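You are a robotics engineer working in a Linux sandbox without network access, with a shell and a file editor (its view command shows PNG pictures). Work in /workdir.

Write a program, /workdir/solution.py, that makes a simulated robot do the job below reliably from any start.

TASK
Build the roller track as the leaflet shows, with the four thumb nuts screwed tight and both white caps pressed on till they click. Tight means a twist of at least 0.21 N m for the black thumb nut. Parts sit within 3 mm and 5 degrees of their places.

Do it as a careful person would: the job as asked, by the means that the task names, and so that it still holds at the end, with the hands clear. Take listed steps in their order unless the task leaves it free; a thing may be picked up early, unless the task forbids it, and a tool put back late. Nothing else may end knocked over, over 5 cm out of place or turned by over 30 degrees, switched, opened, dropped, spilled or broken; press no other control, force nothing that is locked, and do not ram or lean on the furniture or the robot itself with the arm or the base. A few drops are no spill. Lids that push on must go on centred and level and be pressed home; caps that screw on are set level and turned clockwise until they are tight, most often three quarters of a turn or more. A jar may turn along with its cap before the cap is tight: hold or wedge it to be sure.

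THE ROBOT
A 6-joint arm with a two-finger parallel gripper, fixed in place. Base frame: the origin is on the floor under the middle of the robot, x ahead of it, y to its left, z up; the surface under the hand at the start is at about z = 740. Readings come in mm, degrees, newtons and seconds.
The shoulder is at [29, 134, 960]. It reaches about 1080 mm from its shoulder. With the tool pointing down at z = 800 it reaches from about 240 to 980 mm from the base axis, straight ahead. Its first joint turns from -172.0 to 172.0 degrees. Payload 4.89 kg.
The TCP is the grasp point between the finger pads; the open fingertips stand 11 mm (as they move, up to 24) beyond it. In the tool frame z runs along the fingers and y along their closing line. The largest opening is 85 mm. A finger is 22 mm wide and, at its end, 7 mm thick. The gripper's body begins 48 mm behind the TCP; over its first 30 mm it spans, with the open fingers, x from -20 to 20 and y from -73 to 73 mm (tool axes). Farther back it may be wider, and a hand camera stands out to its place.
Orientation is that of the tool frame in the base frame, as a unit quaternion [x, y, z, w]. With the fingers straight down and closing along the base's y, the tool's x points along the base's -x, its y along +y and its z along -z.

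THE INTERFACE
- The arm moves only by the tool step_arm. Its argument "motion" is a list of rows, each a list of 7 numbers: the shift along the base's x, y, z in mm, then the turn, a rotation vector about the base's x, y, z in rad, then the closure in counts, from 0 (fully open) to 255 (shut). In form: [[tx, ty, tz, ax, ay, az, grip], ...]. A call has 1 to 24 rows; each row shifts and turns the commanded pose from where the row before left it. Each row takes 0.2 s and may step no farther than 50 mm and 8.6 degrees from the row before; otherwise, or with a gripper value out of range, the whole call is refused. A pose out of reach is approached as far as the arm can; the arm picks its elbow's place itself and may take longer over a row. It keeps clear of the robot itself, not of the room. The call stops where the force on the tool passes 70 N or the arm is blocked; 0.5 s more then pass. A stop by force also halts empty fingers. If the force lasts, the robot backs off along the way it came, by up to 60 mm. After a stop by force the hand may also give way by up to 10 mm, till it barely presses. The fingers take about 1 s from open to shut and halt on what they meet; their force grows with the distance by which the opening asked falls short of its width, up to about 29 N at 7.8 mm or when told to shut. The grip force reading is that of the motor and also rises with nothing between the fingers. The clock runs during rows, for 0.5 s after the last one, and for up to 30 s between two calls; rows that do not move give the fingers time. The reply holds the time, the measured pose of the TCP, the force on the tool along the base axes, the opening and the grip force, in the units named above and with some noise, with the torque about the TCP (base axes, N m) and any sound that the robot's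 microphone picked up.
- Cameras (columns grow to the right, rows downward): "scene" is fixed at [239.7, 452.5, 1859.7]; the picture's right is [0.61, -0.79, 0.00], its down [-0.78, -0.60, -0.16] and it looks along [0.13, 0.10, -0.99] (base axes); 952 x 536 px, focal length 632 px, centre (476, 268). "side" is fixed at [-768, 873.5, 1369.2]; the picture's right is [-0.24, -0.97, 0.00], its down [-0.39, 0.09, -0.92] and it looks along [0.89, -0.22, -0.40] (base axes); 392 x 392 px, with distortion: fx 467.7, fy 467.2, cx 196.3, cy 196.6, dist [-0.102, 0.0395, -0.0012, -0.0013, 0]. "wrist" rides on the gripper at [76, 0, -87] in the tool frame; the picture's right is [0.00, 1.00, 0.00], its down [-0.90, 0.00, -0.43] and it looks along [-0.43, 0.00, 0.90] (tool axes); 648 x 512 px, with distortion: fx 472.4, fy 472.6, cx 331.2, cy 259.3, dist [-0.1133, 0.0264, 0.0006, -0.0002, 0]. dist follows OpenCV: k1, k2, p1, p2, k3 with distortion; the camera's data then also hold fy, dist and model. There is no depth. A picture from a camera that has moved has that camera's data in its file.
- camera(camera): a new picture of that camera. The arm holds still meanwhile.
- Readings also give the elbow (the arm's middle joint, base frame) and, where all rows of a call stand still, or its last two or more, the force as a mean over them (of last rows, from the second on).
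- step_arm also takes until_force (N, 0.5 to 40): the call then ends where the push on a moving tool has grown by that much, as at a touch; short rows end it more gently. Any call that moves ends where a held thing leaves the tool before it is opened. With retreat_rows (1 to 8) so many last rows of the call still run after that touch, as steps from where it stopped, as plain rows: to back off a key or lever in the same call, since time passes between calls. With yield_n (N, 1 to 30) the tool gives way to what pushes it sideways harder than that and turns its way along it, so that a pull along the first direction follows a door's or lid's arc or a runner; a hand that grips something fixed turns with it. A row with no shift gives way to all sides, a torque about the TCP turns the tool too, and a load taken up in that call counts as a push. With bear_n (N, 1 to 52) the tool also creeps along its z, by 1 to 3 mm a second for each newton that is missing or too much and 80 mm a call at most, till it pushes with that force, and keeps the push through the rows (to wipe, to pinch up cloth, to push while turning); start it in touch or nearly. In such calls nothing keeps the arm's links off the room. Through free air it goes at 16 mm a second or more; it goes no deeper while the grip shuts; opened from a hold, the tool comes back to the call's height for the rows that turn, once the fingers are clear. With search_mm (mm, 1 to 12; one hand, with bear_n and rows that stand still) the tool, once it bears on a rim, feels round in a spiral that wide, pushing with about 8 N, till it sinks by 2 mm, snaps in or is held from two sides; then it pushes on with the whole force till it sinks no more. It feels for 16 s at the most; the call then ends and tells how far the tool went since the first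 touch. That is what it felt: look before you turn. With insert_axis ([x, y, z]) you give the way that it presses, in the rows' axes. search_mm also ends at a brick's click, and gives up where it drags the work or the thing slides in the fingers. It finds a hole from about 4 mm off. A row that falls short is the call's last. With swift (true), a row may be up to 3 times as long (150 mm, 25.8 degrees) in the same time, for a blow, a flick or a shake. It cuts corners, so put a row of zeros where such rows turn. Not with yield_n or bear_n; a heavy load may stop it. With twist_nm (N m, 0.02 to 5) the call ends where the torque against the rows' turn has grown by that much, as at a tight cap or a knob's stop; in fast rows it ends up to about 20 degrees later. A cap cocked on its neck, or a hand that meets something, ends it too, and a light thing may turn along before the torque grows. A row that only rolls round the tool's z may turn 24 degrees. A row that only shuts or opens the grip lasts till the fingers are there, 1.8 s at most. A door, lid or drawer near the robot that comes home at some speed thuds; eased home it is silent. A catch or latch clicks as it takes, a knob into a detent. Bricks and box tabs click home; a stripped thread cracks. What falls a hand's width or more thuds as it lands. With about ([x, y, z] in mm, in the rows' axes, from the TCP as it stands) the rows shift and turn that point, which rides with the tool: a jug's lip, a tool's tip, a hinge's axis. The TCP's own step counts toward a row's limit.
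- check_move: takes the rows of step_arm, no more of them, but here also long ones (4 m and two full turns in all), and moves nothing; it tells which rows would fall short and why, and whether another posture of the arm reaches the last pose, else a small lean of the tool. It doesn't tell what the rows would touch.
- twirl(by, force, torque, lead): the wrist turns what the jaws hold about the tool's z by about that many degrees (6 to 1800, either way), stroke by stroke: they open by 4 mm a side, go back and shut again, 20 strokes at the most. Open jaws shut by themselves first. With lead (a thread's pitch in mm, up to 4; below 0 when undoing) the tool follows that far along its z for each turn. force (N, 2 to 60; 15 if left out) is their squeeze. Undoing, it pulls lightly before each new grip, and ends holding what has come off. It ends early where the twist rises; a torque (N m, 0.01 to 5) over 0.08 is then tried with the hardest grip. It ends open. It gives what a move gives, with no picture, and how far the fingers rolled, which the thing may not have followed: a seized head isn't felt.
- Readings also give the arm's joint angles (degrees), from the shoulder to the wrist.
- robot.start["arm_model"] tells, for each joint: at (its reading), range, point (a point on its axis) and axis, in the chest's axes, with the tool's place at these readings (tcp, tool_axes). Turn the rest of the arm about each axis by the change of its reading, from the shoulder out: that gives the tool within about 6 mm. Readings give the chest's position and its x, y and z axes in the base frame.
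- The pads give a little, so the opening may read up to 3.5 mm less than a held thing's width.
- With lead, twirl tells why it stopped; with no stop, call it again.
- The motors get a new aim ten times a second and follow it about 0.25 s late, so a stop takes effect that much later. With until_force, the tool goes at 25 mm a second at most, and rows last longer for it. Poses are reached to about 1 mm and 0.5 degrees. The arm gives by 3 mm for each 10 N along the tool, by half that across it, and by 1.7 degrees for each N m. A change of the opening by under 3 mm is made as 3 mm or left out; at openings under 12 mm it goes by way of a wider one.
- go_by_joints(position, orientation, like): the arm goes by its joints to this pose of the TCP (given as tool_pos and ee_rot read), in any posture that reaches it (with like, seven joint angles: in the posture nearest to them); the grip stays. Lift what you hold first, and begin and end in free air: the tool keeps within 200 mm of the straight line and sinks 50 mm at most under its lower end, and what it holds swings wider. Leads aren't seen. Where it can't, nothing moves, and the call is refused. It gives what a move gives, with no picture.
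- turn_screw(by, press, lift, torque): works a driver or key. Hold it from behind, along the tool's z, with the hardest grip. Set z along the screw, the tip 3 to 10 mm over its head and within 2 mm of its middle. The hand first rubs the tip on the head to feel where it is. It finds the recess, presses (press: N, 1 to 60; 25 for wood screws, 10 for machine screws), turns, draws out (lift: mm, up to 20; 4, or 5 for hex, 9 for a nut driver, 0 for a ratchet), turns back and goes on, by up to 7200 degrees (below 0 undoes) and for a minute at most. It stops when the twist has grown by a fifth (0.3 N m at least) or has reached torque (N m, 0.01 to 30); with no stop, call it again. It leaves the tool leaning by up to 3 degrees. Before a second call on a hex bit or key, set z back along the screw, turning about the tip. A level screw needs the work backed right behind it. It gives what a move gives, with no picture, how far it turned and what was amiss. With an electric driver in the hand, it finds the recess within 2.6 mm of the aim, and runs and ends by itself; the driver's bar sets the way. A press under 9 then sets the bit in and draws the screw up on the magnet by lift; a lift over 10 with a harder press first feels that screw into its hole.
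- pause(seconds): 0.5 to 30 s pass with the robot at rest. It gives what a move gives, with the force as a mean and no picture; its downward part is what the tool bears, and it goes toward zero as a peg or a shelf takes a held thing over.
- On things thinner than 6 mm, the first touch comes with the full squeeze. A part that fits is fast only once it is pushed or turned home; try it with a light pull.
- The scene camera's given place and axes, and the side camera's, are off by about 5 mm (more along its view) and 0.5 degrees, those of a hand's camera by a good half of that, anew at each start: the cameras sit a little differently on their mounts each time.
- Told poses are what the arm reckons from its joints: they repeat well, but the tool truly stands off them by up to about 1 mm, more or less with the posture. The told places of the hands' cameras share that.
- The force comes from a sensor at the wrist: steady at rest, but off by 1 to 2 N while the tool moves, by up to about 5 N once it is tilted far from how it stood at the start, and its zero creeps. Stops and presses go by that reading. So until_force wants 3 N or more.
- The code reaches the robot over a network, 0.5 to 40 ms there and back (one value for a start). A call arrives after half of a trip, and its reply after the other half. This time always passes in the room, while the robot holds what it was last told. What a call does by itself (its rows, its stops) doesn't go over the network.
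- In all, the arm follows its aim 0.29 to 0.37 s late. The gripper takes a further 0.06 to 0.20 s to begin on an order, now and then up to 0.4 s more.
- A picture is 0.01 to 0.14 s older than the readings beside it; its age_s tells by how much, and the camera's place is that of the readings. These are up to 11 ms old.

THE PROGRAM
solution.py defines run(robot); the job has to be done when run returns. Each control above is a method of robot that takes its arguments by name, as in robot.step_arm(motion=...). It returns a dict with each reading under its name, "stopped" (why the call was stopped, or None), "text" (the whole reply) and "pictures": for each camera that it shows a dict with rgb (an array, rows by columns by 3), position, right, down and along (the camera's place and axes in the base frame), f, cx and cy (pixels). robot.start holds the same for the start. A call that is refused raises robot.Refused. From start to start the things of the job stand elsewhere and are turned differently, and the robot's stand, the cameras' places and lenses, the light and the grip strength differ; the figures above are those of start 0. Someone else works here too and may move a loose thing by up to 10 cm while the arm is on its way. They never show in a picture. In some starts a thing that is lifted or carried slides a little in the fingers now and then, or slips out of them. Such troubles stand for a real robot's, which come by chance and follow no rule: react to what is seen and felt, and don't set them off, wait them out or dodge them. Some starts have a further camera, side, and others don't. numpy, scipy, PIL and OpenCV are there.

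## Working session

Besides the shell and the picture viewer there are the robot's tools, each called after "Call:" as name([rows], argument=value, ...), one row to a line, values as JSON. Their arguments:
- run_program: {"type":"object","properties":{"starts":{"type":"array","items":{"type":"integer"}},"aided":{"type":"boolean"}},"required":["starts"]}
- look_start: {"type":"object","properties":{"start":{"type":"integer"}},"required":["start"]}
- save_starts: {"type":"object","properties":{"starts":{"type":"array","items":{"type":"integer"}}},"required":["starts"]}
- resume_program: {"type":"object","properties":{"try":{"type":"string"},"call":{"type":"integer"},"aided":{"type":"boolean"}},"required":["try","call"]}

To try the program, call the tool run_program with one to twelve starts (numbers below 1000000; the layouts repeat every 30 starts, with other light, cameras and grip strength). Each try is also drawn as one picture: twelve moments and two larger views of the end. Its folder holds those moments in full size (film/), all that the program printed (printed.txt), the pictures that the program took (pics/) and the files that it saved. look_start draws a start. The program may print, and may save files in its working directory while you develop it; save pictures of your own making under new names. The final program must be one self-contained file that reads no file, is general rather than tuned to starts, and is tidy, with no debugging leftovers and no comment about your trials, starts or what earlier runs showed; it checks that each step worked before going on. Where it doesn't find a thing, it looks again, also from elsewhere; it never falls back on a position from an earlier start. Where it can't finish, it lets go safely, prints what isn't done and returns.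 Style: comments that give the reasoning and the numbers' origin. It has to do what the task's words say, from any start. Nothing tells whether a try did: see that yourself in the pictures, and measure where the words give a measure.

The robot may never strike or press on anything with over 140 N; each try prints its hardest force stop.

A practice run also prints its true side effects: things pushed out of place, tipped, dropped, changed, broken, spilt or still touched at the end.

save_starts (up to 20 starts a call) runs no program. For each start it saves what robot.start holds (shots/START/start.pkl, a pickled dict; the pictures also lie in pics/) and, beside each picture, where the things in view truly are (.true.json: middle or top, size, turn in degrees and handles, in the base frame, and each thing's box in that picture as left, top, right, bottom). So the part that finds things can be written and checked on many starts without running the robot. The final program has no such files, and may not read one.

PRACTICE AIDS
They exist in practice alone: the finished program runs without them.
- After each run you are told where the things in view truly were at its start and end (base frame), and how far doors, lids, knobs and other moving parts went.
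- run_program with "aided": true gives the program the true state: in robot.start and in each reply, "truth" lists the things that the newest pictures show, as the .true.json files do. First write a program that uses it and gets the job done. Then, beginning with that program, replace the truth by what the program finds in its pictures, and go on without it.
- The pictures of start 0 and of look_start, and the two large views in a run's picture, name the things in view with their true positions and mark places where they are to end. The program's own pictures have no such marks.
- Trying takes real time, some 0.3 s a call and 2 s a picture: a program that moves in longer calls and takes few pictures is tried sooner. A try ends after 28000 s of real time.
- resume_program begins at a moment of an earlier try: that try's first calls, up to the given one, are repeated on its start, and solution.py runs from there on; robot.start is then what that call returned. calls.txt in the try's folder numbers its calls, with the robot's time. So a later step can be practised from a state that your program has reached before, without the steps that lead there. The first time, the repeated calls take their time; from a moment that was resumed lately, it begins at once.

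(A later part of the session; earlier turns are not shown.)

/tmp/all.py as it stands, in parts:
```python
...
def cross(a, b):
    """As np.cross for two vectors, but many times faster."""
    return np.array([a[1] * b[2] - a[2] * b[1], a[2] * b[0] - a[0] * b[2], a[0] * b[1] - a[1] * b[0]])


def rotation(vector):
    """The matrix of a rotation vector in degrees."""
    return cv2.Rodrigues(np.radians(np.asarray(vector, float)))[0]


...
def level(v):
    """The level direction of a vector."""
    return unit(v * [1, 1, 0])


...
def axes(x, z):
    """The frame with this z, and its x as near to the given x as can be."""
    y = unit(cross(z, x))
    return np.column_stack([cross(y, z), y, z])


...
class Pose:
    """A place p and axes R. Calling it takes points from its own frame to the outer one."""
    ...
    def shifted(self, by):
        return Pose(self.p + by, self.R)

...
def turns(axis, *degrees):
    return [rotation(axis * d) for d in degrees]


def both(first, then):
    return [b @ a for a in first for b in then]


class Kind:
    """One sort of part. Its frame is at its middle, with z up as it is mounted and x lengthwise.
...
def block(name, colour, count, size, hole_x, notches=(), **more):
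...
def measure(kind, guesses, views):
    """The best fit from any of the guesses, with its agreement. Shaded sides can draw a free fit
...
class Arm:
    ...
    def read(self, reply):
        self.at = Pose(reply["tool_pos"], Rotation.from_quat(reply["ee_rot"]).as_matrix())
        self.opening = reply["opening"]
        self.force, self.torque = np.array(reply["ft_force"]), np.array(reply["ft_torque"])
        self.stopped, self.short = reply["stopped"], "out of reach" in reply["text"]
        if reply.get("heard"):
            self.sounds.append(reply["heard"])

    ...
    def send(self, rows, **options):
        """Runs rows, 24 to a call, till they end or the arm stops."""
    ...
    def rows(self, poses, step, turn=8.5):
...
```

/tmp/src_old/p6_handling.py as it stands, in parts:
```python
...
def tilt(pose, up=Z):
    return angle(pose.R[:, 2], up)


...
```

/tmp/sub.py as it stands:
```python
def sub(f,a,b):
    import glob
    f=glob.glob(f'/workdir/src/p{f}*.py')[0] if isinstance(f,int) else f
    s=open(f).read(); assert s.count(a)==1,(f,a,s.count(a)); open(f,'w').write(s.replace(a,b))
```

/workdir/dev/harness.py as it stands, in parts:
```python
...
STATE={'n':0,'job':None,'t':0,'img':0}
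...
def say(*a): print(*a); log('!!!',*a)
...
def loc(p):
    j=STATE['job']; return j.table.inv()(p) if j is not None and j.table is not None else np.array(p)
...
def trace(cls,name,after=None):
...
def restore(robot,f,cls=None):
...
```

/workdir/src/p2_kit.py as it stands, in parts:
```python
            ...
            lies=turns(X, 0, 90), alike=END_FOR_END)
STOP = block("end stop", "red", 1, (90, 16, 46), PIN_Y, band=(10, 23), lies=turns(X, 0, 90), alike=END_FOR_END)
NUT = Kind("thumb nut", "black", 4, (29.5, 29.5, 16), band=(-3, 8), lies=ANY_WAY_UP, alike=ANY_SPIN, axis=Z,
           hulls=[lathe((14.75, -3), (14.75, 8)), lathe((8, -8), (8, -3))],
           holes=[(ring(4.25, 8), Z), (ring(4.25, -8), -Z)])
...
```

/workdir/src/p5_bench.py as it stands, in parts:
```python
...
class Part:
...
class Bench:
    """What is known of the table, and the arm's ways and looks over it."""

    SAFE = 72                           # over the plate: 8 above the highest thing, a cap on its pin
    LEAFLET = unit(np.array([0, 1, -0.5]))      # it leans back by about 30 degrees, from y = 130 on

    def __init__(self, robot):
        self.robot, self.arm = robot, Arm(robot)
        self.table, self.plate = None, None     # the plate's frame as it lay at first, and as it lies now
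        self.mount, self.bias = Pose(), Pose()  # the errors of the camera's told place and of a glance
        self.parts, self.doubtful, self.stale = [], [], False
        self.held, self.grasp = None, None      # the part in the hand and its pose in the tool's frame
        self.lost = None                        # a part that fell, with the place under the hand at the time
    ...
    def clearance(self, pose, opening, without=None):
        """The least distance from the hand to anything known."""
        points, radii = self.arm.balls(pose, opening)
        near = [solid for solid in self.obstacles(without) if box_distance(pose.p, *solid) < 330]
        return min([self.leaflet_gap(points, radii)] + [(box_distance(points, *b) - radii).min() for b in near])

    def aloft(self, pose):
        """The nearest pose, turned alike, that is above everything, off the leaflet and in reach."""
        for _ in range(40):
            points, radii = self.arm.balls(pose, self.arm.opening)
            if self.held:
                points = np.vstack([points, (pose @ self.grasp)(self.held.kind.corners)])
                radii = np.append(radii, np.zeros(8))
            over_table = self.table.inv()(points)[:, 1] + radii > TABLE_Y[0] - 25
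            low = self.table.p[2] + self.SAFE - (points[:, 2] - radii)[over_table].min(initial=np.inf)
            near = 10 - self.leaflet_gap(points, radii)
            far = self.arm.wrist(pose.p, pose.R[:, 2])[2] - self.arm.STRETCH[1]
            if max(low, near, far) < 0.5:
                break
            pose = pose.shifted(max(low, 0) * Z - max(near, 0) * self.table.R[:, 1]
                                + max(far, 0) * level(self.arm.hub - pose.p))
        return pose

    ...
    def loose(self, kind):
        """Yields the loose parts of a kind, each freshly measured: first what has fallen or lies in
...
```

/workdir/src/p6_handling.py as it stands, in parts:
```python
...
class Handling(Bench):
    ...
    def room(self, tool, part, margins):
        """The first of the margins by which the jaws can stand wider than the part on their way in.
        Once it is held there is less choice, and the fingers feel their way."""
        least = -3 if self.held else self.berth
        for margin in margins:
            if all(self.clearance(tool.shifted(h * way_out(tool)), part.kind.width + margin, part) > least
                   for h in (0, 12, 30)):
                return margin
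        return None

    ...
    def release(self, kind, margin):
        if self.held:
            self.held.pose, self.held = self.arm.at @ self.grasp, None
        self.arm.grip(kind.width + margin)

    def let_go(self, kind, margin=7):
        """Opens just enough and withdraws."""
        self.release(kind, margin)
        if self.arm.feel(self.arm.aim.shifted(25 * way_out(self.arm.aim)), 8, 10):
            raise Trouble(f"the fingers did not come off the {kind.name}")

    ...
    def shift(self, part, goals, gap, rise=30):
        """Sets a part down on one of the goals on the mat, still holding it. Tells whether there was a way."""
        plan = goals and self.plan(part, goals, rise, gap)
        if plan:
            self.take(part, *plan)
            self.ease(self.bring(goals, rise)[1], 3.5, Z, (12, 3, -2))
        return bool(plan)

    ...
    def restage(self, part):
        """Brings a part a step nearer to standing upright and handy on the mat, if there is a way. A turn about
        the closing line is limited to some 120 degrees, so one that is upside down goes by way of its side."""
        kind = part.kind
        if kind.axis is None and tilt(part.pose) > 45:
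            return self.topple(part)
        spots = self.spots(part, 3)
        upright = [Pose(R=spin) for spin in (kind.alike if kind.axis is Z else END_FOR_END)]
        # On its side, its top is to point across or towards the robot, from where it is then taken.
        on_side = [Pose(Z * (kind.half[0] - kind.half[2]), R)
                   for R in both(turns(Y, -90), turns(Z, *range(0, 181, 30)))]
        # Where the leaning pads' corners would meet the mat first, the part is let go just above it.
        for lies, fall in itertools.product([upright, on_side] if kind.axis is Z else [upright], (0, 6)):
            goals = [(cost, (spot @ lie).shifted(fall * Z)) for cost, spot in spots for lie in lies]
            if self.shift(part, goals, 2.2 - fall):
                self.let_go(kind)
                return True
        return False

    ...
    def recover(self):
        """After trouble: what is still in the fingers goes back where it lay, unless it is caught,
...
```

```bash
cd /workdir; cat src/p7*.py; cat dev/harness.py dev/driver.py; cat dev/topple_x.py
```

```text
# ---------------------------------------------------------------------------------------------
# The leaflet's steps
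# ---------------------------------------------------------------------------------------------

def seat(x, y, z, yaw=0):
    """A part's place in the plate's frame."""
    return Pose((x, y, z), rotation(Z * yaw))


class Job(Handling):
    """Each kind of part has a way to be put on, which gives the part, and a way to be finished and checked."""

    LEAD = 1.25                         # M8
    RUN_DOWN = 2180                     # degrees: a nut set on its stud has 7.6 mm to go
    TIGHT = 0.21

    def press(self, point, force):
        """Presses down on a point with the shut fingertips. Gives how far above it they ended."""
        arm, tool = self.arm, self.fingertip(point)
        self.travel(self.aloft(tool))
        arm.grip(0)
        if arm.feel(tool.shifted(-4 * Z), 4):
            arm.bear(force)
        left = arm.at.p[2] - tool.p[2]
        arm.send([np.r_[10 * Z, 0, 0, 0]] * 3 + [np.zeros(6)] * 2)      # pressing, the aim lies up to 20 under the tool
        arm.aim = arm.at
        return left

    def occupant(self, kind, place):
        """The pose of a part of this kind that is seen in its place or on its way into it, or None."""
        views = self.close_views(kind, place)
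        heights = (0, 15, 30, 45) if kind.axis is None else (0, 7)
        agreement, pose = measure(kind, [place.shifted(height * Z) for height in heights], views)
        agreement, pose = likeliest(kind, [pose, fit(kind, place, views, FREE, NARROW)], views)
        pose = squared(kind, pose)
        ends = (place.inv() @ pose)(np.outer((1, -1), kind.half * X) * (kind.axis is not Z))
        beside = np.abs(ends[:, :2] - np.outer((1, -1), kind.half[:2] * [kind.axis is not Z, 0])).max()
        return pose if agreement > 0.5 and beside < 3 and tilt(pose) < 20 and -4 < ends[:, 2].min() < 50 else None

    # Rails, guide bars and the end stop go down over two posts; rollers into two notches.

    def sink(self, tool, short, force):
        """Brings the held part down to a pose. Only where it sticks more than `short` above that does
        the hand feel round; at the bottom that would just drag the plate."""
        for attempt in range(5):
            if attempt < 2:
                self.arm.feel(tool.shifted(-3 * Z), 4, 2.5)
            else:
                self.arm.bear(force, search=4)
            if self.arm.at.p[2] - tool.p[2] < short:
                break

    def put_block(self, kind, place):
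        drop = (PIN_TOP if kind is STOP else STUD_TOP) - (self.plate.inv()(place.p)[2] - kind.half[2])
        # Where the upright hand can't reach, the part is leaned towards the robot. Its holes, 1.4
        # wider than the posts, then take only the posts' ends, and it slides the rest of the way.
        entry = place.shifted(drop * Z)
        goals = [(3 * lean, entry.turned(rotation(self.plate.R[:, 0] * lean), entry(-kind.half[2] * Z)) @ Pose(R=spin))
                 for lean in ([0] if kind is STOP else [0, *range(3, 16)]) for spin in kind.alike]
        part = self.fetch(kind, goals, 15)
        goal, tool = self.bring(goals, 15)
        self.ease(tool, 5, Z, (8, 3))
        if tilt(goal) > 1:
            self.peck(tool)
        else:
            self.sink(tool.shifted(-drop * Z), 5, 10)
        if tool.p[2] - self.arm.at.p[2] < 4.5:
            raise Trouble(f"the {kind.name} did not find the posts")
        self.let_go(kind, 10)
        return part

    def peck(self, tool):
        """Tries for the posts with light touches, 1.5 apart as that is how far the holes' chamfers
        reach. A firm push would wedge a leaning part."""
        for offset in sorted(box((0, 1.5, -1.5), (0, 1.5, -1.5, 3, -3), [0]), key=np.linalg.norm):
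            over = tool.shifted(self.plate.R @ offset)
            self.arm.move(over.shifted(4 * Z))
            self.arm.feel(over.shifted(-10 * Z), 3.5, 1.5)
            if tool.p[2] - self.arm.at.p[2] > 4.5:
                return
            self.arm.move(over.shifted(4 * Z))

    def put_roller(self, _, place):
        goals = [(0, place @ Pose(R=spin)) for spin in END_FOR_END]
        part = self.fetch(ROLLER, goals, 35)
        _, tool = self.bring(goals, 35)
        self.ease(tool, 4, Z, (28, 20))
        self.sink(tool, 3, 6)
        if self.arm.at.p[2] - tool.p[2] > 7:        # the notches are 12 deep
            raise Trouble("the roller did not sink into its notches")
        self.let_go(ROLLER)
        return part

    def settle(self, part, place):
        """Sees that a part is down in its place. A block that has stuck is pressed on its higher end."""
        kind = part.kind
        for _ in range(4):
            part.pose = self.occupant(kind, place)
            if part.pose is None:
                part.pose = place
                break
            ends = part.pose(np.outer((1, -1), X * (kind.half[0] - 35)))
            high = ends[ends[:, 2].argmax()]
            if high[2] - place.p[2] < (4 if kind is ROLLER else 2):
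                return
            if kind is ROLLER or self.press(np.r_[high[:2], place.p[2] + kind.half[2]], 12) > high[2] - place.p[2] + 4:
                break
        raise Trouble(f"the {kind.name} is not down in its place")

    # Thumb nuts

    def stroke(self, place):
        """A grasp of a nut, and the yaws through which it can turn it clockwise. The hand stands
        upright where it reaches; else it leans, and swings round the stud like a spanner."""
        options, nut = [], next((part for part in self.parts if part.is_same(Part(NUT, place))), None)
        for pitch in (0, 15, 25, 32):
            for _, grasp in sorted(grasps(NUT, [(Z, 3)], [pitch]), key=lambda way: way[0])[:2]:
                runs = [[]]
                for yaw in range(360, -360, -8):
                    tool = place @ Pose(R=rotation(Z * yaw)) @ grasp
                    if self.hand_cost(tool, 30) is not None and self.clearance(tool, NUT.width + 9, nut) > 1.5:
                        runs[-1].append(yaw)
                    else:
                        runs.append([])
                options.append((grasp, max(runs, key=len)))
            grasp, yaws = max(options, key=lambda option: len(option[1]))
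            if len(yaws) > 12:
                break
        if len(yaws) < 5:
            raise Trouble("the hand can't turn a nut on this stud")
        return grasp, yaws

    def put_nut(self, _, place):
        grasp, yaws = self.stroke(place)
        goals = [(0, place @ Pose(R=rotation(Z * yaws[0])))]
        part = self.fetch(NUT, goals, 30, [(0, grasp)])
        _, tool = self.bring(goals, 30)
        if not self.ease(tool, 5, Z, (20, 12)) and not self.arm.feel(tool, 5, 1.5):
            raise Trouble("the nut did not meet its stud")
        self.release(NUT, 9)            # the stud has centred the nut, so its pose now shows the stud's true axis
        return part

    def screw(self, part, place):
        arm = self.arm
        grasp, yaws = self.stroke(place)
        axis, top = part.pose.p[:2], place.p[2] + self.LEAD * self.RUN_DOWN / 360

        def at(yaw, more=0):
            z = max(place.p[2], top - self.LEAD * (part.turned + more) / 360)
            return Pose([*axis, z], place.R @ rotation(Z * yaw)) @ grasp

        def go_back(yaw):
            arm.grip(NUT.width + 9)
            arm.move(*[at(back) for back in yaws[::-1] if back > yaw or back == yaws[0]])

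        if np.linalg.norm(arm.at.p - at(yaws[0]).p) > 10:
            self.travel(at(yaws[0]).shifted(30 * Z))
            arm.grip(NUT.width + 9)
            if self.ease(at(yaws[0]), 5, Z, (15, 5, 0)):
                raise Trouble("the fingers did not get round the nut on its stud")
        yaw, tries = yaws[0], 0
        while part.turned < self.RUN_DOWN + 720:
            go_back(yaw)
            arm.grip(0)
            if not self.holding(NUT):
                part.mounted = False
                self.let_go(NUT, 9)
                raise Trouble("the nut is not on its stud")
            near = part.turned + yaws[0] - yaws[-1] > self.RUN_DOWN - 200
            arm.send(arm.rows([at(yaw, yaws[0] - yaw) for yaw in yaws[1:]], 10), twist_nm=0.15 if near else 0.3)
            stiff = bool(arm.stopped)
            yaw = min(range(yaws[-1], yaws[0] + 1), key=lambda yaw: np.linalg.norm(at(yaw).R - arm.at.R))
            part.turned += yaws[0] - yaw
            if not part.mounted and (part.turned > 500 or stiff):
                if not arm.feel(arm.aim.shifted(4 * Z), 4, 1):
                    arm.feel(arm.aim.shifted(-6 * Z), 4, 1)
                    self.let_go(NUT, 9)
                    raise Trouble("the nut has not caught its thread")
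                part.mounted = True
            if stiff or part.turned > self.RUN_DOWN + 100:
                go_back(yaw)
                twist, yaw = self.tighten(at, yaws)
                tries += twist > 0.1
                if twist > self.TIGHT + (0.04 if tries < 8 else 0.01):      # the sensor's noise is 0.02
                    self.let_go(NUT, 9)
                    if part.turned < self.RUN_DOWN - 400:
                        raise Trouble("the nut is stuck above the guide bar")
                    return
                part.turned += yaws[0] - yaw
        self.let_go(NUT, 9)
        raise Trouble("the nut does not get tight")

    def tighten(self, at, yaws):
        """Turns on in small steps till the twist is well over what is asked, or the pads have slid
        over a corner of the nut, which is all that they can give. No stop by torque is used, as the
        hand springs back after one. Gives the greatest twist and the yaw reached, with the jaws open."""
        arm, axis = self.arm, (at(0).p + at(180).p) / 2

        def moment():
            return (arm.torque + cross((arm.at.p - axis) / 1000, arm.force))[2]

        zero = moment()
        arm.grip(0)
        steps, twists = np.arange(yaws[0] - 3, max(yaws[0] - 45, yaws[-1]), -3), []
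        for yaw in steps:
            arm.send(arm.rows([at(yaw)], 10) + [np.zeros(6)] * 2)
            twists.append(moment())
            if twists[-1] - zero > 0.33:
                break
        arm.grip(NUT.width + 9)
        # The sensor's zero changes with the hand's turn, so it is taken before and after.
        return max(twists - np.linspace(zero, moment(), len(twists) + 1)[1:]), yaw

    # Caps

    def put_cap(self, _, place):
        arm = self.arm
        goals = [(0, place @ Pose(R=spin)) for spin in CAP.alike]
        part = self.fetch(CAP, goals, 30)
        _, tool = self.bring(goals, 30)
        self.ease(tool, 5, Z, (20, 12))
        arm.sounds.clear()
        arm.bear(10, search=3)
        if arm.at.p[2] - tool.p[2] > 7.5:
            raise Trouble("the cap did not find its pin")
        self.let_go(CAP)
        return part

    def click(self, _, place):
        """The pads slide at some 13 N and a push fit may want 24, so the fingertips press the cap home.
        It must have been heard to click, and its top must be felt at the right height."""
        for force in (30, 40):
            if abs(self.press(place(CAP.half[2] * Z), force)) < 2 and self.arm.sounds:
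                return
        raise Trouble("the cap has not clicked home")

    # The whole

    def steps(self):
        """(name, kind, seat) in the leaflet's order. The rails' notches open towards each other."""
        sides = ((1, "far"), (-1, "near"))
        return ([(f"{name} rail", RAIL, seat(0, side * STUD_Y, 12, 90 + 90 * side)) for side, name in sides]
                + [(f"roller {i + 1}", ROLLER, seat(x, 0, 16, 90)) for i, x in enumerate(NOTCHES)]
                + [(f"{name} guide bar", BAR, seat(0, side * STUD_Y, 32)) for side, name in sides]
                + [(f"thumb nut {i + 1}", NUT, seat(x * STUD_X, y * STUD_Y, 48))
                   for i, (x, y) in enumerate(((-1, -1), (1, -1), (1, 1), (-1, 1)))]
                + [("end stop", STOP, seat(STUD_X, 0, 23, 90))]
                + [(f"{name} cap", CAP, seat(STUD_X, side * PIN_Y, 54.5)) for side, name in sides])

    def mount_part(self, name, kind, where):
        """One step, tried till it has worked. A part that has slipped may have fallen into its
        place, so after trouble that is looked at first."""
        put = {ROLLER: self.put_roller, NUT: self.put_nut, CAP: self.put_cap}.get(kind, self.put_block)
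        finish = {NUT: self.screw, CAP: self.click}.get(kind, self.settle)
        part, troubled = None, False
        for _ in range(12):
            try:
                if troubled:
                    self.recover()
                if troubled and not (part and part.mounted):
                    pose = self.occupant(kind, self.plate @ where)
                    part = pose and Part(kind, pose)
                    if part:
                        self.parts, self.lost = [other for other in self.parts if other.mounted] + [part], None
                part = part or put(kind, self.plate @ where)
                finish(part, self.plate @ where)
                part.pose, part.mounted = self.plate @ where, True
                self.follow_plate()
                return
            except TROUBLES as trouble:
                print(f"{name}: {trouble}")
                troubled = True
        raise Trouble(f"the {name} could not be fitted")


def run(robot):
    job = Job(robot)
    steps = job.steps()
    try:
        job.survey(job.find_plate())
        while steps:
            job.mount_part(*steps[0])
            steps.pop(0)
        print("The roller track is built.")
    except TROUBLES as trouble:
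        print(f"Stopped, as {trouble}. Not done: {', '.join(name for name, _, _ in steps)}.")
        if job.plate is not None:
            with contextlib.suppress(*TROUBLES):
                job.recover()
"""Development only: logs calls and fits, saves overlays and checkpoints."""
import sys; sys.path.insert(0,'/workdir/dev')
import util
from util import *
import traceback, copy, inspect as _inspect
LOG=open('log.txt','w',buffering=1)
T0=time.time()
STATE={'n':0,'job':None,'t':0,'img':0}
def log(*a): print(*a,file=LOG)
def say(*a): print(*a); log('!!!',*a)
util.print=say
def loc(p):
    j=STATE['job']; return j.table.inv()(p) if j is not None and j.table is not None else np.array(p)
def ploc(pose):
    j=STATE['job']; q=j.table.inv()@pose; return f'{q.p} {rotation_vector(q.R)}'
def short(t): return t.replace("the force on the tool changed by as much as was asked; the commanded pose now lies on the row's line, as far along as the tool got",'FORCE')[:500]
class Spy:
    def __init__(s,robot): s._r=robot; s.start=robot.start; s.Refused=robot.Refused
    def __getattr__(s,name):
        f=getattr(s._r,name)
        def call(**kw):
            r=f(**kw); STATE['n']+=1
            if 'tool_pos' in r:
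                STATE['t']=r.get('clock',0); STATE['last']=r
                o={k:v for k,v in kw.items() if k not in('motion','insert_axis')}
                j=STATE['job']; R=j.table.R if j is not None and j.table is not None else np.eye(3)
                extra=[l for l in r['text'].split('\n') if not l.startswith(('clock','tool_pos','ee_rot','ft_','opening','grip_force','joint angles','elbow','chest','joints allow','mean force'))]
                log(f"   #{STATE['n']} t{r['clock']:.0f}/{time.time()-T0:.0f} {name if name!='step_arm' else len(kw['motion'])} {o or ''} at {loc(r['tool_pos']).round(1)} F {(np.array(r.get('mean force',r['ft_force']))@R).round(1)} T {(np.array(r['ft_torque'])@R)} op {r['opening']}/{r['grip_force']:.0f} {short(' | '.join(extra))}")
            elif name=='camera' and kw['camera']=='wrist':
                STATE['pic']=STATE['n']; STATE['truth']=r.get('truth')
            return r
        return call
def dump(tag,kind,pose,views):
    STATE['img']+=1; os.makedirs('fits',exist_ok=True)
    ims=[overlay(v,kind,pose,420,half=min(330,np.ptp(v.project(pose(kind.points)),axis=0).max()/2+25)) for v in views[:4]]
    save(f"fits/{STATE['n']:04d}_{tag}.jpg",ims,len(ims))
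def true_line(kind,ref):
    if STATE.get('truth'):
        T=STATE['truth']; T=T['things'] if isinstance(T,dict) else T
        c=[t for t in T if kind.name in json.dumps(t)]
        if c:
            t=min(c,key=lambda t:np.linalg.norm(np.array(t['centre'])-ref.p))
            log('    TRUE-est (own axes)',ref.inv()(t['centre']).round(1),{k:v for k,v in t.items() if k not in('centre','box','name','size')})
_lk=util.likeliest
def likeliest_(kind,poses,views):
    poses=list(poses); sc,pose=_lk(kind,poses,views); fr=sys._getframe(1); who=fr.f_code.co_name
    if who=='measure': who=sys._getframe(2).f_code.co_name
    d=''
    ref=fr.f_locals.get('guess') if who=='has_slid' else fr.f_locals.get('there') if who=='take' else None
    if who=='glance': ref=STATE['job'].plate
    if ref is not None: e=ref.inv()@pose; d=f'd={e.p} {rotation_vector(e.R)}'
    log(f'  fit[{who}] {kind.name} {sc:.2f} {ploc(pose)} {d}'); dump(who,kind,pose,views)
    if kind is not BASE: true_line(kind,ref if who=='has_slid' else pose)
    return sc,pose
util.likeliest=likeliest_
def trace(cls,name,after=None):
    f=getattr(cls,name,None)
    if f is None: return
    def g(self,*a,**k):
        t0=time.time(); log(f'> {name}',*[getattr(x,'name',None) or (x.kind.name if isinstance(x,Part) else x if isinstance(x,(int,float,str)) else '') for x in a])
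        try: r=f(self,*a,**k)
        except Trouble as e: log(f'! {name}: {e}'); raise
        if after: log(f'< {name} [{time.time()-t0:.1f}s]',after(self,r,*a))
        return r
    setattr(cls,name,g)
trace(Bench,'find_plate',lambda s,r:f'{s.plate.p@rotation(-45*Z)} {rotation_vector(s.plate.R)} mount {s.mount.p} {rotation_vector(s.mount.R)}')
trace(Bench,'follow_plate',lambda s,r:ploc(s.plate))
trace(Bench,'inspect',lambda s,r,p:f'{r} {ploc(p.pose)}')
trace(Bench,'survey',lambda s,r,*a:'\n'+'\n'.join(f"     {'?' if p in s.doubtful else 'M' if p.mounted else ' '} {p.kind.name} {ploc(p.pose)}" for p in s.parts+s.doubtful))
trace(Handling,'plan',lambda s,r,*a: None if r is None else f'tool {loc((r[0]@r[1]).p)} tilt {tilt(r[0]@r[1],-Z):.0f} roll {s.arm.roll(r[0]@r[1]):.0f} pitch {tilt(r[1],-Z):.0f} grasp {r[1].p} margin {r[2]}')
for n in ('take','bring','let_go','restage','topple','recover','nudge'): trace(Handling,n)
for n in ('settle','peck','screw','click'): trace(Job,n)
trace(Job,'occupant',lambda s,r,*a:r and ploc(r))
trace(Job,'press',lambda s,r,*a:r); trace(Job,'tighten',lambda s,r,*a:r); trace(Job,'stroke',lambda s,r,*a:(tilt(r[0],-Z),r[1][0],r[1][-1]))
def drive(job,first=0,last=99,only=None):
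    try:
        for i,(name,kind,where) in enumerate(job.steps()):
            if (i in only if only else first<=i<=last):
                log('##### STEP',i,name); job.mount_part(name,kind,where); checkpoint(job,str(i))
        print('all done')
    except Exception as e:
        log(traceback.format_exc()); print('FAILED',repr(e))
def checkpoint(job,name):
    P=lambda p:(p.p,p.R); ix=lambda k:KINDS.index(k)
    d=dict(n=STATE['n'],plate=P(job.plate),table=P(job.table),bias=P(job.bias),mount=P(job.mount),closure=job.arm.closure,aim=P(job.arm.aim),hub=job.arm.hub,stale=job.stale,
        parts=[(ix(p.kind),P(p.pose),p.mounted,p is job.held) for p in job.parts],doubtful=[(ix(p.kind),P(p.pose)) for p in job.doubtful],grasp=job.grasp and P(job.grasp),last={k:v for k,v in STATE['last'].items() if k!='pictures'})
    pickle.dump(d,open(f'cp_{name}.pk','wb')); log(f"=== checkpoint {name} after call {STATE['n']}")
def restore(robot,f,cls=None):
    d=pickle.load(open(f,'rb')); spy=Spy(robot); STATE['last']=d['last']
    spy.start={**d['last'],'chest position':np.zeros(3),'arm_model':{'point':[d['hub']]}}
    job=(cls or Job)(spy); STATE['job']=job; STATE['n']=d['n']
    job.plate,job.mount=Pose(*d['plate']),Pose(*d['mount']); job.arm.closure=d['closure']; job.arm.aim=Pose(*d['aim'])
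    job.table=Pose(*d.get('table',d['plate'])); job.bias=Pose(*d['bias']) if 'bias' in d else Pose(); job.stale=d.get('stale',False)
    for k,p,m,h in d['parts']:
        part=Part(KINDS[k],Pose(*p)); part.mounted=m; job.parts.append(part)
        if h: job.held=part
    job.doubtful=[Part(KINDS[k],Pose(*p)) for k,p in d['doubtful']]; job.grasp=d['grasp'] and Pose(*d['grasp'])
    return job
def begin(robot):
    job=Job(Spy(robot)); STATE['job']=job; return job
def snap(job,name,cam='scene'):
    cv2.imwrite(name+'.png',job.robot.camera(camera=cam)['pictures'][cam]['rgb'][...,::-1])
import sys; sys.path.insert(0,'/workdir/dev')
from harness import *
def run(robot):
    job=begin(robot)
    job.survey(job.find_plate()); checkpoint(job,'survey')
    drive(job)
    snap(job,'end')
from harness import *
class J(Job):
    P=dict(depth=7,lean=30,loose=2,fwd=0,grow=0,past=15)
    def topple(self, part):
        P=self.P; depth,lean=P['depth'],P['lean']
        kind, (_, y, z) = part.kind, part.pose.R.T
        on_side = abs(y[2]) > abs(z[2])
        up, fall = (np.sign(y[2]) * y, -z) if on_side else (-z, y)
        length, width, height = 2 * kind.half[[0, 2, 1] if on_side else [0, 1, 2]]
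        lying = Kind(kind.name, kind.colour, 1, (length, width, height), band=(height / 2 - depth, height / 2), lies=[],
                     alike=turns(Z, 0) if on_side and kind is RAIL else END_FOR_END)
        stand_in = Part(lying, Pose(part.pose.p, axes(cross(fall, up), up)))
        roll = rotation(X * -lean)
        lift = -(lying.corners @ roll[2]).min() - kind.half[2]
        goals = [(cost, spot @ Pose(lift * Z, end @ roll)) for cost, spot in self.spots(part, 12) for end in END_FOR_END]
        self.parts[self.parts.index(part)] = stand_in
        try:
            if not self.shift(stand_in, goals, -np.inf, 70): return False
            g=self.grasp.inv(); ov=height/2-g(tip_length(width)*Z)[2]
            self.release(lying, P['loose'])
            spoke = np.array([0, -width, height - depth/2])
            arc = np.linspace(0, np.degrees(np.arctan2(width, height)) + P['past'] - lean, 8)
            ahead=level(stand_in.pose.R[:, 1])
            poses = [self.arm.aim.shifted(stand_in.pose.R @ (R @ spoke - spoke)+ahead*(P['fwd']+P['grow']*i/7)) for i,R in enumerate(turns(-X, *arc))]
            away = poses[-1].shifted(12 * (ahead + Z))
            self.arm.send(self.arm.rows(poses + [away], 3), until_force=10)
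            self.let_go(lying, 8)
            return round(ov,1),round(tilt(g,-Z)),(self.table.inv()(stand_in.pose.p)).round(),(ahead@self.table.R).round()
        finally:
            self.parts[self.parts.index(stand_in)] = part
            part.pose = stand_in.pose
def trials(job,kind,Ps):
    part=next(job.loose(kind))
    for P in Ps:
        try:
            for _ in range(3):
                if tilt(part.pose)>45: break
                job.P=dict(depth=7,lean=30,loose=2,fwd=3,grow=3,past=15); part.pose=part.pose@Pose(R=rotation(X*180)); job.topple(part); part=next(job.loose(kind))
            job.P=dict(zip(('depth','lean','loose','fwd','grow','past'),P)); r=job.topple(part)
            part=next(job.loose(kind)); say(kind.name,P,r,'-> tilt',round(tilt(part.pose)),loc(part.pose.p).round())
        except Trouble as e: say(P,e); job.recover(); part=next(job.loose(kind))
```

```bash
cd /workdir; diff <(cat src/p*.py) /tmp/final_027.py; cat /tmp/sub.py; cat L F; ls runs | tail -50; cat solution.py
```

```text
989,994c989,990
<         if kind in (RAIL, BAR):
<             # Long edges fit anywhere along their length, and a rail's four ways round share one
<             # outline. Only ends, holes and notches tell, and a fit finds those within 4 mm.
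<             flips = both(turns(X, 0, 180), END_FOR_END) if kind is RAIL else turns(X, 0)
<             guesses = [pose @ Pose(shift * X, flip) for shift in range(-40, 41, 8) for flip in flips]
<             agreement, pose = likeliest(kind, [fit(kind, guess, views, FREE, NARROW) for guess in guesses], views)
---
>         if kind is RAIL:                # four ways round share one outline, and only the notches tell them apart
>             pose = likeliest(kind, [pose @ Pose(R=flip) for flip in both(turns(X, 0, 180), END_FOR_END)], views)[1]
1216c1212
<     def shift(self, part, goals, gap, rise=30):
---
>     def shift(self, part, goals, gap):
1218c1214
<         plan = goals and self.plan(part, goals, rise, gap)
---
>         plan = goals and self.plan(part, goals, 30, gap)
1221c1217
<             self.ease(self.bring(goals, rise)[1], 3.5, Z, (12, 3, -2))
---
>             self.ease(self.bring(goals, 30)[1], 3.5, Z, (12, 3, -2))
1225,1228c1221,1223
<         """Turns a block on to its next face. The pads can't get under it, so it is taken by its top 7 mm
<         and stood on one edge at 30 degrees, as far as the lower finger has room. The jaws loosen, and
<         as the hand draws away on an arc round that edge, the upper pad tips the block over."""
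<         depth, lean = 7, 30
---
>         """Turns a block on to its next face. The pads can't get under it, so it is taken by its top
>         5 mm and stood on one edge at 45 degrees. The jaws loosen, and as the hand draws away along
>         the arc of the block's upper edge, the upper pad tips it over."""
1233c1228
<         lying = Kind(kind.name, kind.colour, 1, (length, width, height), band=(height / 2 - depth, height / 2), lies=[],
---
>         lying = Kind(kind.name, kind.colour, 1, (length, width, height), band=(height / 2 - 4.5, height / 2), lies=[],
1236c1231
<         roll = rotation(X * -lean)      # its top goes towards its +y
---
>         roll = rotation(X * -45)        # its top goes towards its +y
1242c1237
<             if not self.shift(stand_in, goals, -np.inf, 70):        # reach is needed for the drawing away
---
>             if not self.shift(stand_in, goals, -np.inf):
1244,1249c1239,1245
<             self.release(lying, 2)      # any looser, a wide block would rock back past the pad
<             spoke = np.array([0, -width, height - depth])           # from the edge to the upper pad's tip
<             arc = np.linspace(0, np.degrees(np.arctan2(width, height)) + 15 - lean, 6)      # 15 past the balance
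<             poses = [self.arm.aim.shifted(stand_in.pose.R @ (R @ spoke - spoke)) for R in turns(-X, *arc[1:])]
<             away = poses[-1].shifted(12 * (level(stand_in.pose.R[:, 1]) + Z))
<             self.arm.send(self.arm.rows(poses + [away], 3), until_force=10)
---
>             self.release(lying, 4)
>             ahead, radius = level(stand_in.pose.R[:, 1]), np.hypot(width, height)
>             # The upper edge's angles from the vertical, on to 30 degrees past the tipping point.
>             arc = np.radians(np.linspace(45 - np.degrees(np.arctan2(width, height)), 30, 6))
>             path = np.outer(np.sin(arc), ahead) + np.outer(np.cos(np.minimum(arc, 0)), Z)
>             poses = [self.arm.aim.shifted(radius * (point - path[0])) for point in path[1:]]
>             self.arm.send(self.arm.rows(poses + [poses[-1].shifted(10 * (ahead + Z))], 4), until_force=10)
def sub(f,a,b):
    import glob
    f=glob.glob(f'/workdir/src/p{f}*.py')[0] if isinstance(f,int) else f
    s=open(f).read(); assert s.count(a)==1,(f,a,s.count(a)); open(f,'w').write(s.replace(a,b))
#!/bin/bash
# latest run's log for a start
d=$(ls -d /workdir/runs/*_start${1:-*} | tail -1); echo $d >&2; cat $d/log.txt
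#!/bin/bash
# filtered log: F START FROM_PATTERN [LINES]
/workdir/L $1 2>/dev/null | awk -v p="$2" '$0~p{f=1} f' | grep -v "^   #.* [0-9]*  at.*op 85" | grep -v "^     [M] " | sed 's/; the commanded pose is now the measured one//; s/until_force/uf/; s/, .foot_top_z.*//' | cut -c1-${W:-190} | head -${3:-60}
023_start36
023_start37
023_start40
023_start46
023_start54
023_start55
023_start57
023_start9
024_start37
025_start62
025_start63
025_start64
025_start65
025_start68
025_start71
025_start72
025_start73
025_start74
025_start75
025_start77
025_start80
026_start35
026_start38
026_start47
026_start48
026_start49
026_start51
026_start52
026_start53
026_start56
026_start58
026_start59
026_start67
027_start100
027_start102
027_start106
027_start114
027_start117
027_start90
027_start91
027_start92
027_start93
027_start94
027_start96
027_start99
028_start91
029_start91
030_start91
031_start91
032_start91
import sys; sys.path.insert(0,'/workdir/dev')
from topple_x import *
def run(robot):
    job=restore(robot,'/workdir/runs/028_start91/cp_0.pk',J); job.arm.closure=0; job.arm.read(robot.start); job.arm.aim=job.arm.at
    job.stale=True
    trials(job,STOP,[(7,30,1,3,3,15),(7,30,1,5,8,15),(6,36,1,3,3,15),(6,36,1,5,8,15),(5,41,1,3,3,15),(5,41,1,5,8,15),(5,41,0,2,0,15),(7,30,0,2,0,15)])
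```

```bash
cd /workdir; cp -r src /tmp/src_before_upend; cat > /tmp/e1.py <<'EOF'
import sys; sys.path.insert(0,'/tmp')
from sub import sub
s=open('/workdir/src/p6_handling.py').read()
a=s.index('    def topple(self, part):'); b=s.index('        spots = self.spots(part, 3)\n        upright')
new='''    @contextlib.contextmanager
    def stand_in(self, part, depth):
        """Puts a plain block in the stead of a fallen one, with its z up as it lies and its y the way
        that it has to fall. It is to be held by its top `depth` mm."""
        kind, (_, y, z), on_side = part.kind, part.pose.R.T, tilt(part.pose) < 135
        up, fall = (np.sign(y[2]) * y, -z) if on_side else (-z, y)
        size = 2 * kind.half[[0, 2, 1] if on_side else [0, 1, 2]]
        plain = Kind(kind.name, kind.colour, 1, size, band=(size[2] / 2 - depth, size[2] / 2), lies=[],
                     alike=turns(Z, 0) if on_side and kind is RAIL else END_FOR_END)
        other = Part(plain, Pose(part.pose.p, axes(cross(fall, up), up)))
        inside = other.pose.inv() @ part.pose
        self.parts[self.parts.index(part)] = other
        try:
            yield other
        finally:
            self.parts[self.parts.index(other)] = part
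            part.pose = other.pose @ inside

    def topple(self, part):
        """Turns a rail or bar on to its next face. The pads can't get under it, so it is taken by its
        top and stood on one edge, leaning as far as the lower finger has room. The jaws loosen, and
        the hand draws away on an arc round that edge."""
        # At 45 degrees a block that is higher than wide falls by itself. A rail on its side is wider
        # than high, so the upper pad has to push it over, from a deeper and closer hold.
        depth, lean, slack = (7, 30, 2) if part.kind is RAIL and tilt(part.pose) < 135 else (4.5, 45, 4)
        spots, roll = self.spots(part, 12), rotation(X * -lean)
        with self.stand_in(part, depth) as other:
            _, width, height = 2 * other.kind.half
            lift = -(other.kind.corners @ roll[2]).min() - part.kind.half[2]
            goals = [(cost, spot @ Pose(lift * Z, end @ roll)) for cost, spot in spots for end in END_FOR_END]
            if not self.shift(other, goals, -np.inf, 70):           # reach is needed for the drawing away
                return False
            self.release(other.kind, slack)
            spoke = np.array([0, -width, height - depth])           # from the edge to the upper pad's tip
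            arc = np.linspace(0, np.degrees(np.arctan2(width, height)) + 15 - lean, 6)      # 15 past the balance
            poses = [self.arm.aim.shifted(other.pose.R @ (R @ spoke - spoke)) for R in turns(-X, *arc[1:])]
            away = poses[-1].shifted(12 * (level(other.pose.R[:, 1]) + Z))
            self.arm.send(self.arm.rows(poses + [away], 3), until_force=10)
            self.let_go(other.kind, 8)
        return True

    def upend(self, part):
        """The end stop lies too flat to be toppled. It is stood on its end, from where it can be turned upright."""
        goals = [(cost, spot @ Pose(Z * (STOP.half[0] - STOP.half[2]), R)) for cost, spot in self.spots(part, 3)
                 for R in both(turns(Y, -90), turns(Z, *range(0, 360, 30)))]
        with self.stand_in(part, 12) as other:
            if not self.shift(other, goals, 2.2):
                return False
            self.let_go(other.kind)
        return True

    def restage(self, part):
        """Brings a part a step nearer to standing upright and handy on the mat, if there is a way. A turn about
        the closing line is limited to some 120 degrees, so one that is upside down goes by way of its side."""
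        kind = part.kind
        if kind in (RAIL, BAR) and tilt(part.pose) > 45:
            return self.topple(part)
        if kind is STOP and abs(part.pose.R[2, 1]) > 0.7 and not self.upend(part):
            return False
'''
open('/workdir/src/p6_handling.py','w').write(s[:a]+new+s[b:])
sub(6,'''        least = -3 if self.held else self.berth
        for margin''','''        least = -3 if self.held else self.berth
        if self.clearance(tool, part.kind.width, part) < min(least, 0):     # the tips swing forward as they shut
            return None
        for margin''')
sub(5,'''        for _ in range(40):
            points, radii''','''        tops = [part.pose(part.kind.points)[:, 2].max() for part in self.parts if part is not self.held]
        ceiling = max([self.table.p[2] + self.HIGHEST] + tops) + 8
        for _ in range(40):
            points, radii''')
sub(5,'low = self.table.p[2] + self.SAFE - (','low = ceiling - (')
sub(5,'''    SAFE = 72                           # over the plate: 8 above the highest thing, a cap on its pin
''','''    HIGHEST = 64                        # over the plate: a cap on its pin
''')
sub(2,'''STOP = block("end stop", "red", 1, (90, 16, 46), PIN_Y, band=(10, 23), lies=turns(X, 0, 90), alike=END_FOR_END)
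''','''STOP = block("end stop", "red", 1, (90, 16, 46), PIN_Y, band=(10, 23),
             lies=turns(X, 0, 90) + turns(Y, 90), alike=both(END_FOR_END, turns(X, 0, 180)))
''')
EOF
python /tmp/e1.py; grep -n "SAFE" -r src dev/*.py; cat dev/util.py | head -40; cat runs/032_start91/printed.txt; ls runs/028_start91 runs/031_start91
```

```text
import pickle,sys,glob,json,time,os
for _f in sorted(glob.glob('/workdir/src/p*.py')): exec(compile(open(_f).read(),_f,'exec'))
np.set_printoptions(suppress=True,precision=2,linewidth=200)
def load(f,opening=85.2,mount=Pose()):
    p,r=pickle.load(open(f,'rb')); return View(p,opening,mount)
def canvas(v,sc=2,g=0.7):
    return cv2.resize((255*(v.rgb[...,::-1]/255)**g).astype(np.uint8),None,fx=sc,fy=sc,interpolation=cv2.INTER_CUBIC)
def dots(im,q,col,sc=2,r=1):
    for x,y in q:
        if abs(x)<2000 and abs(y)<2000: cv2.circle(im,(int(((x+.5)*sc-.5)*16),int(((y+.5)*sc-.5)*16)),r*16,col,-1,cv2.LINE_AA,4)
def save(f,ims,cols,flip=True):
    ims=[np.ascontiguousarray(i[::-1,::-1]) if flip else i for i in ims]
    while len(ims)%cols: ims.append(ims[0]*0)
    cv2.imwrite(f,np.vstack([np.hstack(ims[i:i+cols]) for i in range(0,len(ims),cols)]))
def truth(s): return json.load(open(f'/workdir/shots/{s%30}/pics/000_scene.true.json'))['things']
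def overlay(v,kind,pose,size=400,half=None,at=None,lines=True):
    q=v.project(pose(kind.points)); c=(q.max(0)+q.min(0))/2 if at is None else v.project(pose(at)); h=half or np.ptp(q,axis=0).max()/2+12
    sc=size/(2*h); M=np.array([[sc,0,size/2-sc*c[0]],[0,sc,size/2-sc*c[1]]])
    im=(255*(v.rgb[...,::-1]/255)**0.6); im=(im*(0.6+0.4*v.free[...,None])).astype(np.uint8); im=cv2.warpAffine(im,M,(size,size),flags=cv2.INTER_CUBIC)
    if lines:
      for sort,P,px,n,f,seen,good in match_lines(v,kind,pose,3):
        dots(im,px@M[:,:2].T+M[:,2],(0,0,255) if sort!='crease' else (255,0,255),1)
    return im
def pic(run,n,opening=85.2,mount=Pose()):
    f=sorted(glob.glob(f'/workdir/runs/{run}/pics/*_wrist.json'))[1+shots(run).index(n)][:-5]; p=json.load(open(f+'.json')); p['rgb']=cv2.imread(f+'.png')[...,::-1]; return View(p,opening,mount)
def cp(run,name): return pickle.load(open(f'/workdir/runs/{run}/cp_{name}.pk','rb'))
def run_of(s): return f'{18+s//10:03d}_start{s}'
def shots(run): return [int(l.split()[0]) for l in open(f'/workdir/runs/{run}/calls.txt') if 'camera' in l]
end stop (7, 30, 1, 3, 3, 15) (np.float64(8.3), 0, array([ 100., -145.,    5.]), array([ 0., -1.,  0.])) -> tilt 90 [ 100. -138.   -6.]
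end stop (7, 30, 1, 5, 8, 15) (np.float64(8.2), 0, array([ 100., -130.,    5.]), array([ 0., -1.,  0.])) -> tilt 90 [ 100. -124.   -6.]
(6, 36, 1, 3, 3, 15) the fingers did not get round the end stop
(6, 36, 1, 5, 8, 15) the fingers did not get round the end stop
(5, 41, 1, 3, 3, 15) the fingers did not get round the end stop
(5, 41, 1, 5, 8, 15) the fingers did not get round the end stop
(5, 41, 0, 2, 0, 15) the fingers did not get round the end stop
(7, 30, 0, 2, 0, 15) the fingers did not get round the end stop
runs/028_start91:
calls.txt
cp_0.pk
cp_survey.pk
film
film.png
fits
log.txt
pics
printed.txt
solution.py

runs/031_start91:
calls.txt
film
film.png
fits
log.txt
pics
printed.txt
solution.py
```

```bash
cd /workdir; cat > /tmp/e2.py <<'EOF'
import sys; sys.path.insert(0,'/tmp')
from sub import sub
sub(5,'''        agreement, pose = measure(kind, [rough @ Pose(R=lie) for lie in kind.lies], views)
''','''        agreement, pose = measure(kind, [rough @ kind.lying(lie) for lie in kind.lies], views)
''')
sub(2,'''        self.width = size[1]

''','''        self.width = size[1]

    def lying(self, R):
        """The part turned so and resting on the ground, in the frame of an upright one."""
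        return Pose(Z * (-(self.points @ R[2]).min() - self.half[2]), R)

''')
sub(6,'''        on_side = [Pose(Z * (kind.half[0] - kind.half[2]), R)
                   for R in both(turns(Y, -90), turns(Z, *range(0, 181, 30)))]
''','''        on_side = [kind.lying(R) for R in both(turns(Y, -90), turns(Z, *range(0, 181, 30)))]
''')
sub(6,'''        goals = [(cost, spot @ Pose(Z * (STOP.half[0] - STOP.half[2]), R)) for cost, spot in self.spots(part, 3)
''','''        goals = [(cost, spot @ STOP.lying(R)) for cost, spot in self.spots(part, 3)
''')
EOF
python /tmp/e2.py
cat > dev/fallen_x.py <<'EOF'
from harness import *
trace(Handling,'upend')
def cycles(job,kind,n):
    job.stale=True
    part=next(job.loose(kind))
    for i in range(n):
        try:
            if tilt(part.pose)<45:
                part.pose=part.pose@Pose(R=rotation(X*180)); r=job.topple(part); part=next(job.loose(kind))
                say(kind.name,'laid down',r,'-> tilt',round(tilt(part.pose)),loc(part.pose.p).round(),'call',STATE['n'])
            r=job.restage(part)
            part=next(job.loose(kind)); say(kind.name,'restaged',r,'-> tilt',round(tilt(part.pose)),loc(part.pose.p).round(),'call',STATE['n'])
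        except Trouble as e: say(kind.name,e); job.recover(); part=next(job.loose(kind))
EOF
cat > solution.py <<'EOF'
import sys; sys.path.insert(0,'/workdir/dev')
from fallen_x import *
def run(robot):
    job=restore(robot,'/workdir/runs/028_start91/cp_0.pk'); job.arm.closure=0; job.arm.read(robot.start); job.arm.aim=job.arm.at
    cycles(job,STOP,4)
    cycles(job,BAR,4)
    cycles(job,RAIL,2)
EOF
python -c "
import sys; sys.path.insert(0,'dev')
from util import *
for k in KINDS: print(k.name,[round(k.lying(R).p[2],1) for R in k.lies])
"
```

```text
rail [np.float64(0.0), np.float64(0.0), np.float64(-3.0), np.float64(-3.0), np.float64(-3.0), np.float64(-3.0), np.float64(0.0), np.float64(0.0)]
guide bar [np.float64(0.0), np.float64(1.0)]
end stop [np.float64(0.0), np.float64(-15.0), np.float64(22.0)]
roller [np.float64(0.0)]
thumb nut [np.float64(0.0), np.float64(0.0), np.float64(4.6), np.float64(4.6), np.float64(4.6), np.float64(4.6), np.float64(4.6), np.float64(4.6), np.float64(4.6), np.float64(4.6), np.float64(6.8), np.float64(6.8), np.float64(6.8), np.float64(6.8), np.float64(6.8), np.float64(6.8), np.float64(6.8), np.float64(6.8)]
cap [np.float64(0.0), np.float64(0.0), np.float64(3.2), np.float64(3.2), np.float64(3.2), np.float64(3.2), np.float64(3.2), np.float64(3.2), np.float64(3.2), np.float64(3.2), np.float64(-0.5), np.float64(-0.5), np.float64(-0.5), np.float64(-0.5), np.float64(-0.5), np.float64(-0.5), np.float64(-0.5), np.float64(-0.5)]
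```

Call:
resume_program(try="028_start91", call=94)

```text
start 91: the program ran to its end; ended at 1353 s after 544 calls; force stops 0; side effects: none; picture: runs/033_start91/film.png
truly, at the start (base frame, mm): notched rail middle [448.0, 759.0, 764.0], turned -135.0 degrees; guide bar middle [373.0, 840.0, 760.0], turned 45.0 degrees; notched rail middle [443.0, 836.0, 764.0], turned -139.0 degrees; guide bar middle [254.0, 906.0, 756.0], turned -117.0 degrees; track roller middle [722.0, 291.0, 766.0], turned 45.0 degrees; track roller middle [761.0, 330.0, 766.0], turned 45.0 degrees; track roller middle [800.0, 368.0, 766.0], turned 45.0 degrees; track roller middle [839.0, 407.0, 766.0], turned 45.0 degrees; track roller middle [878.0, 446.0, 766.0], turned 45.0 degrees; track roller middle [916.0, 485.0, 766.0], turned 45.0 degrees; end stop middle [617.0, 462.0, 775.0], turned 45.0 degrees; black thumb nut middle [354.0, 599.0, 753.0], turned -76.0 degrees; black thumb nut middle [463.0, 623.0, 760.0], turned 96.0 degrees; black thumb nut middle [459.0, 528.0, 760.0], turned 13.0 degrees; black thumb nut middle [531.0, 487.0, 760.0], turned 120.0 degrees; pin cap middle [619.0, 389.0, 760.0], turned 32.0 degrees
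truly, at the end (base frame, mm): notched rail middle [702.0, 701.0, 778.0], turned -45.0 degrees; guide bar middle [367.0, 840.0, 760.0], turned -134.0 degrees; notched rail middle [409.0, 798.0, 764.0], turned -135.0 degrees; guide bar middle [254.0, 906.0, 756.0], turned -117.0 degrees; track roller middle [722.0, 291.0, 766.0], turned 45.0 degrees; track roller middle [761.0, 330.0, 766.0], turned 45.0 degrees; track roller middle [800.0, 368.0, 766.0], turned 45.0 degrees; track roller middle [839.0, 407.0, 766.0], turned 45.0 degrees; track roller middle [878.0, 446.0, 766.0], turned 45.0 degrees; track roller middle [916.0, 485.0, 766.0], turned 45.0 degrees; end stop middle [610.0, 470.0, 775.0], turned 45.0 degrees; black thumb nut middle [354.0, 599.0, 753.0], turned -77.0 degrees; black thumb nut middle [463.0, 623.0, 760.0], turned 96.0 degrees; black thumb nut middle [459.0, 528.0, 760.0], turned 13.0 degrees; black thumb nut middle [531.0, 487.0, 760.0], turned 120.0 degrees; pin cap middle [619.0, 389.0, 760.0], turned 32.0 degrees
end stop laid down True -> tilt 90 [ 100. -157.   -6.] call 109
end stop restaged True -> tilt 0 [  99. -145.    9.] call 149
end stop laid down True -> tilt 90 [ 100. -158.   -6.] call 174
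end stop restaged True -> tilt 1 [ 100. -145.    9.] call 214
end stop laid down True -> tilt 91 [ 100. -156.   -6.] call 239
end stop restaged True -> tilt 0 [  99. -144.    9.] call 279
end stop laid down True -> tilt 90 [ 100. -158.   -6.] call 304
end stop restaged True -> tilt 0 [  99. -144.    9.] call 344
guide bar laid down True -> tilt 0 [-343.  -54.   -6.] call 383
guide bar restaged True -> tilt 0 [-335.  -55.   -5.] call 404
guide bar the part has slipped out of the fingers
guide bar the fingers did not get round the guide bar
guide bar laid down True -> tilt 0 [-342.  -55.   -6.] call 489
guide bar restaged True -> tilt 0 [-336.  -55.   -6.] call 511
rail restaged True -> tilt 0 [-275.  -55.   -2.] call 556
rail laid down True -> tilt 90 [-249.  -54.   -5.] call 584
rail restaged True -> tilt 0 [-276.  -55.   -2.] call 610
```

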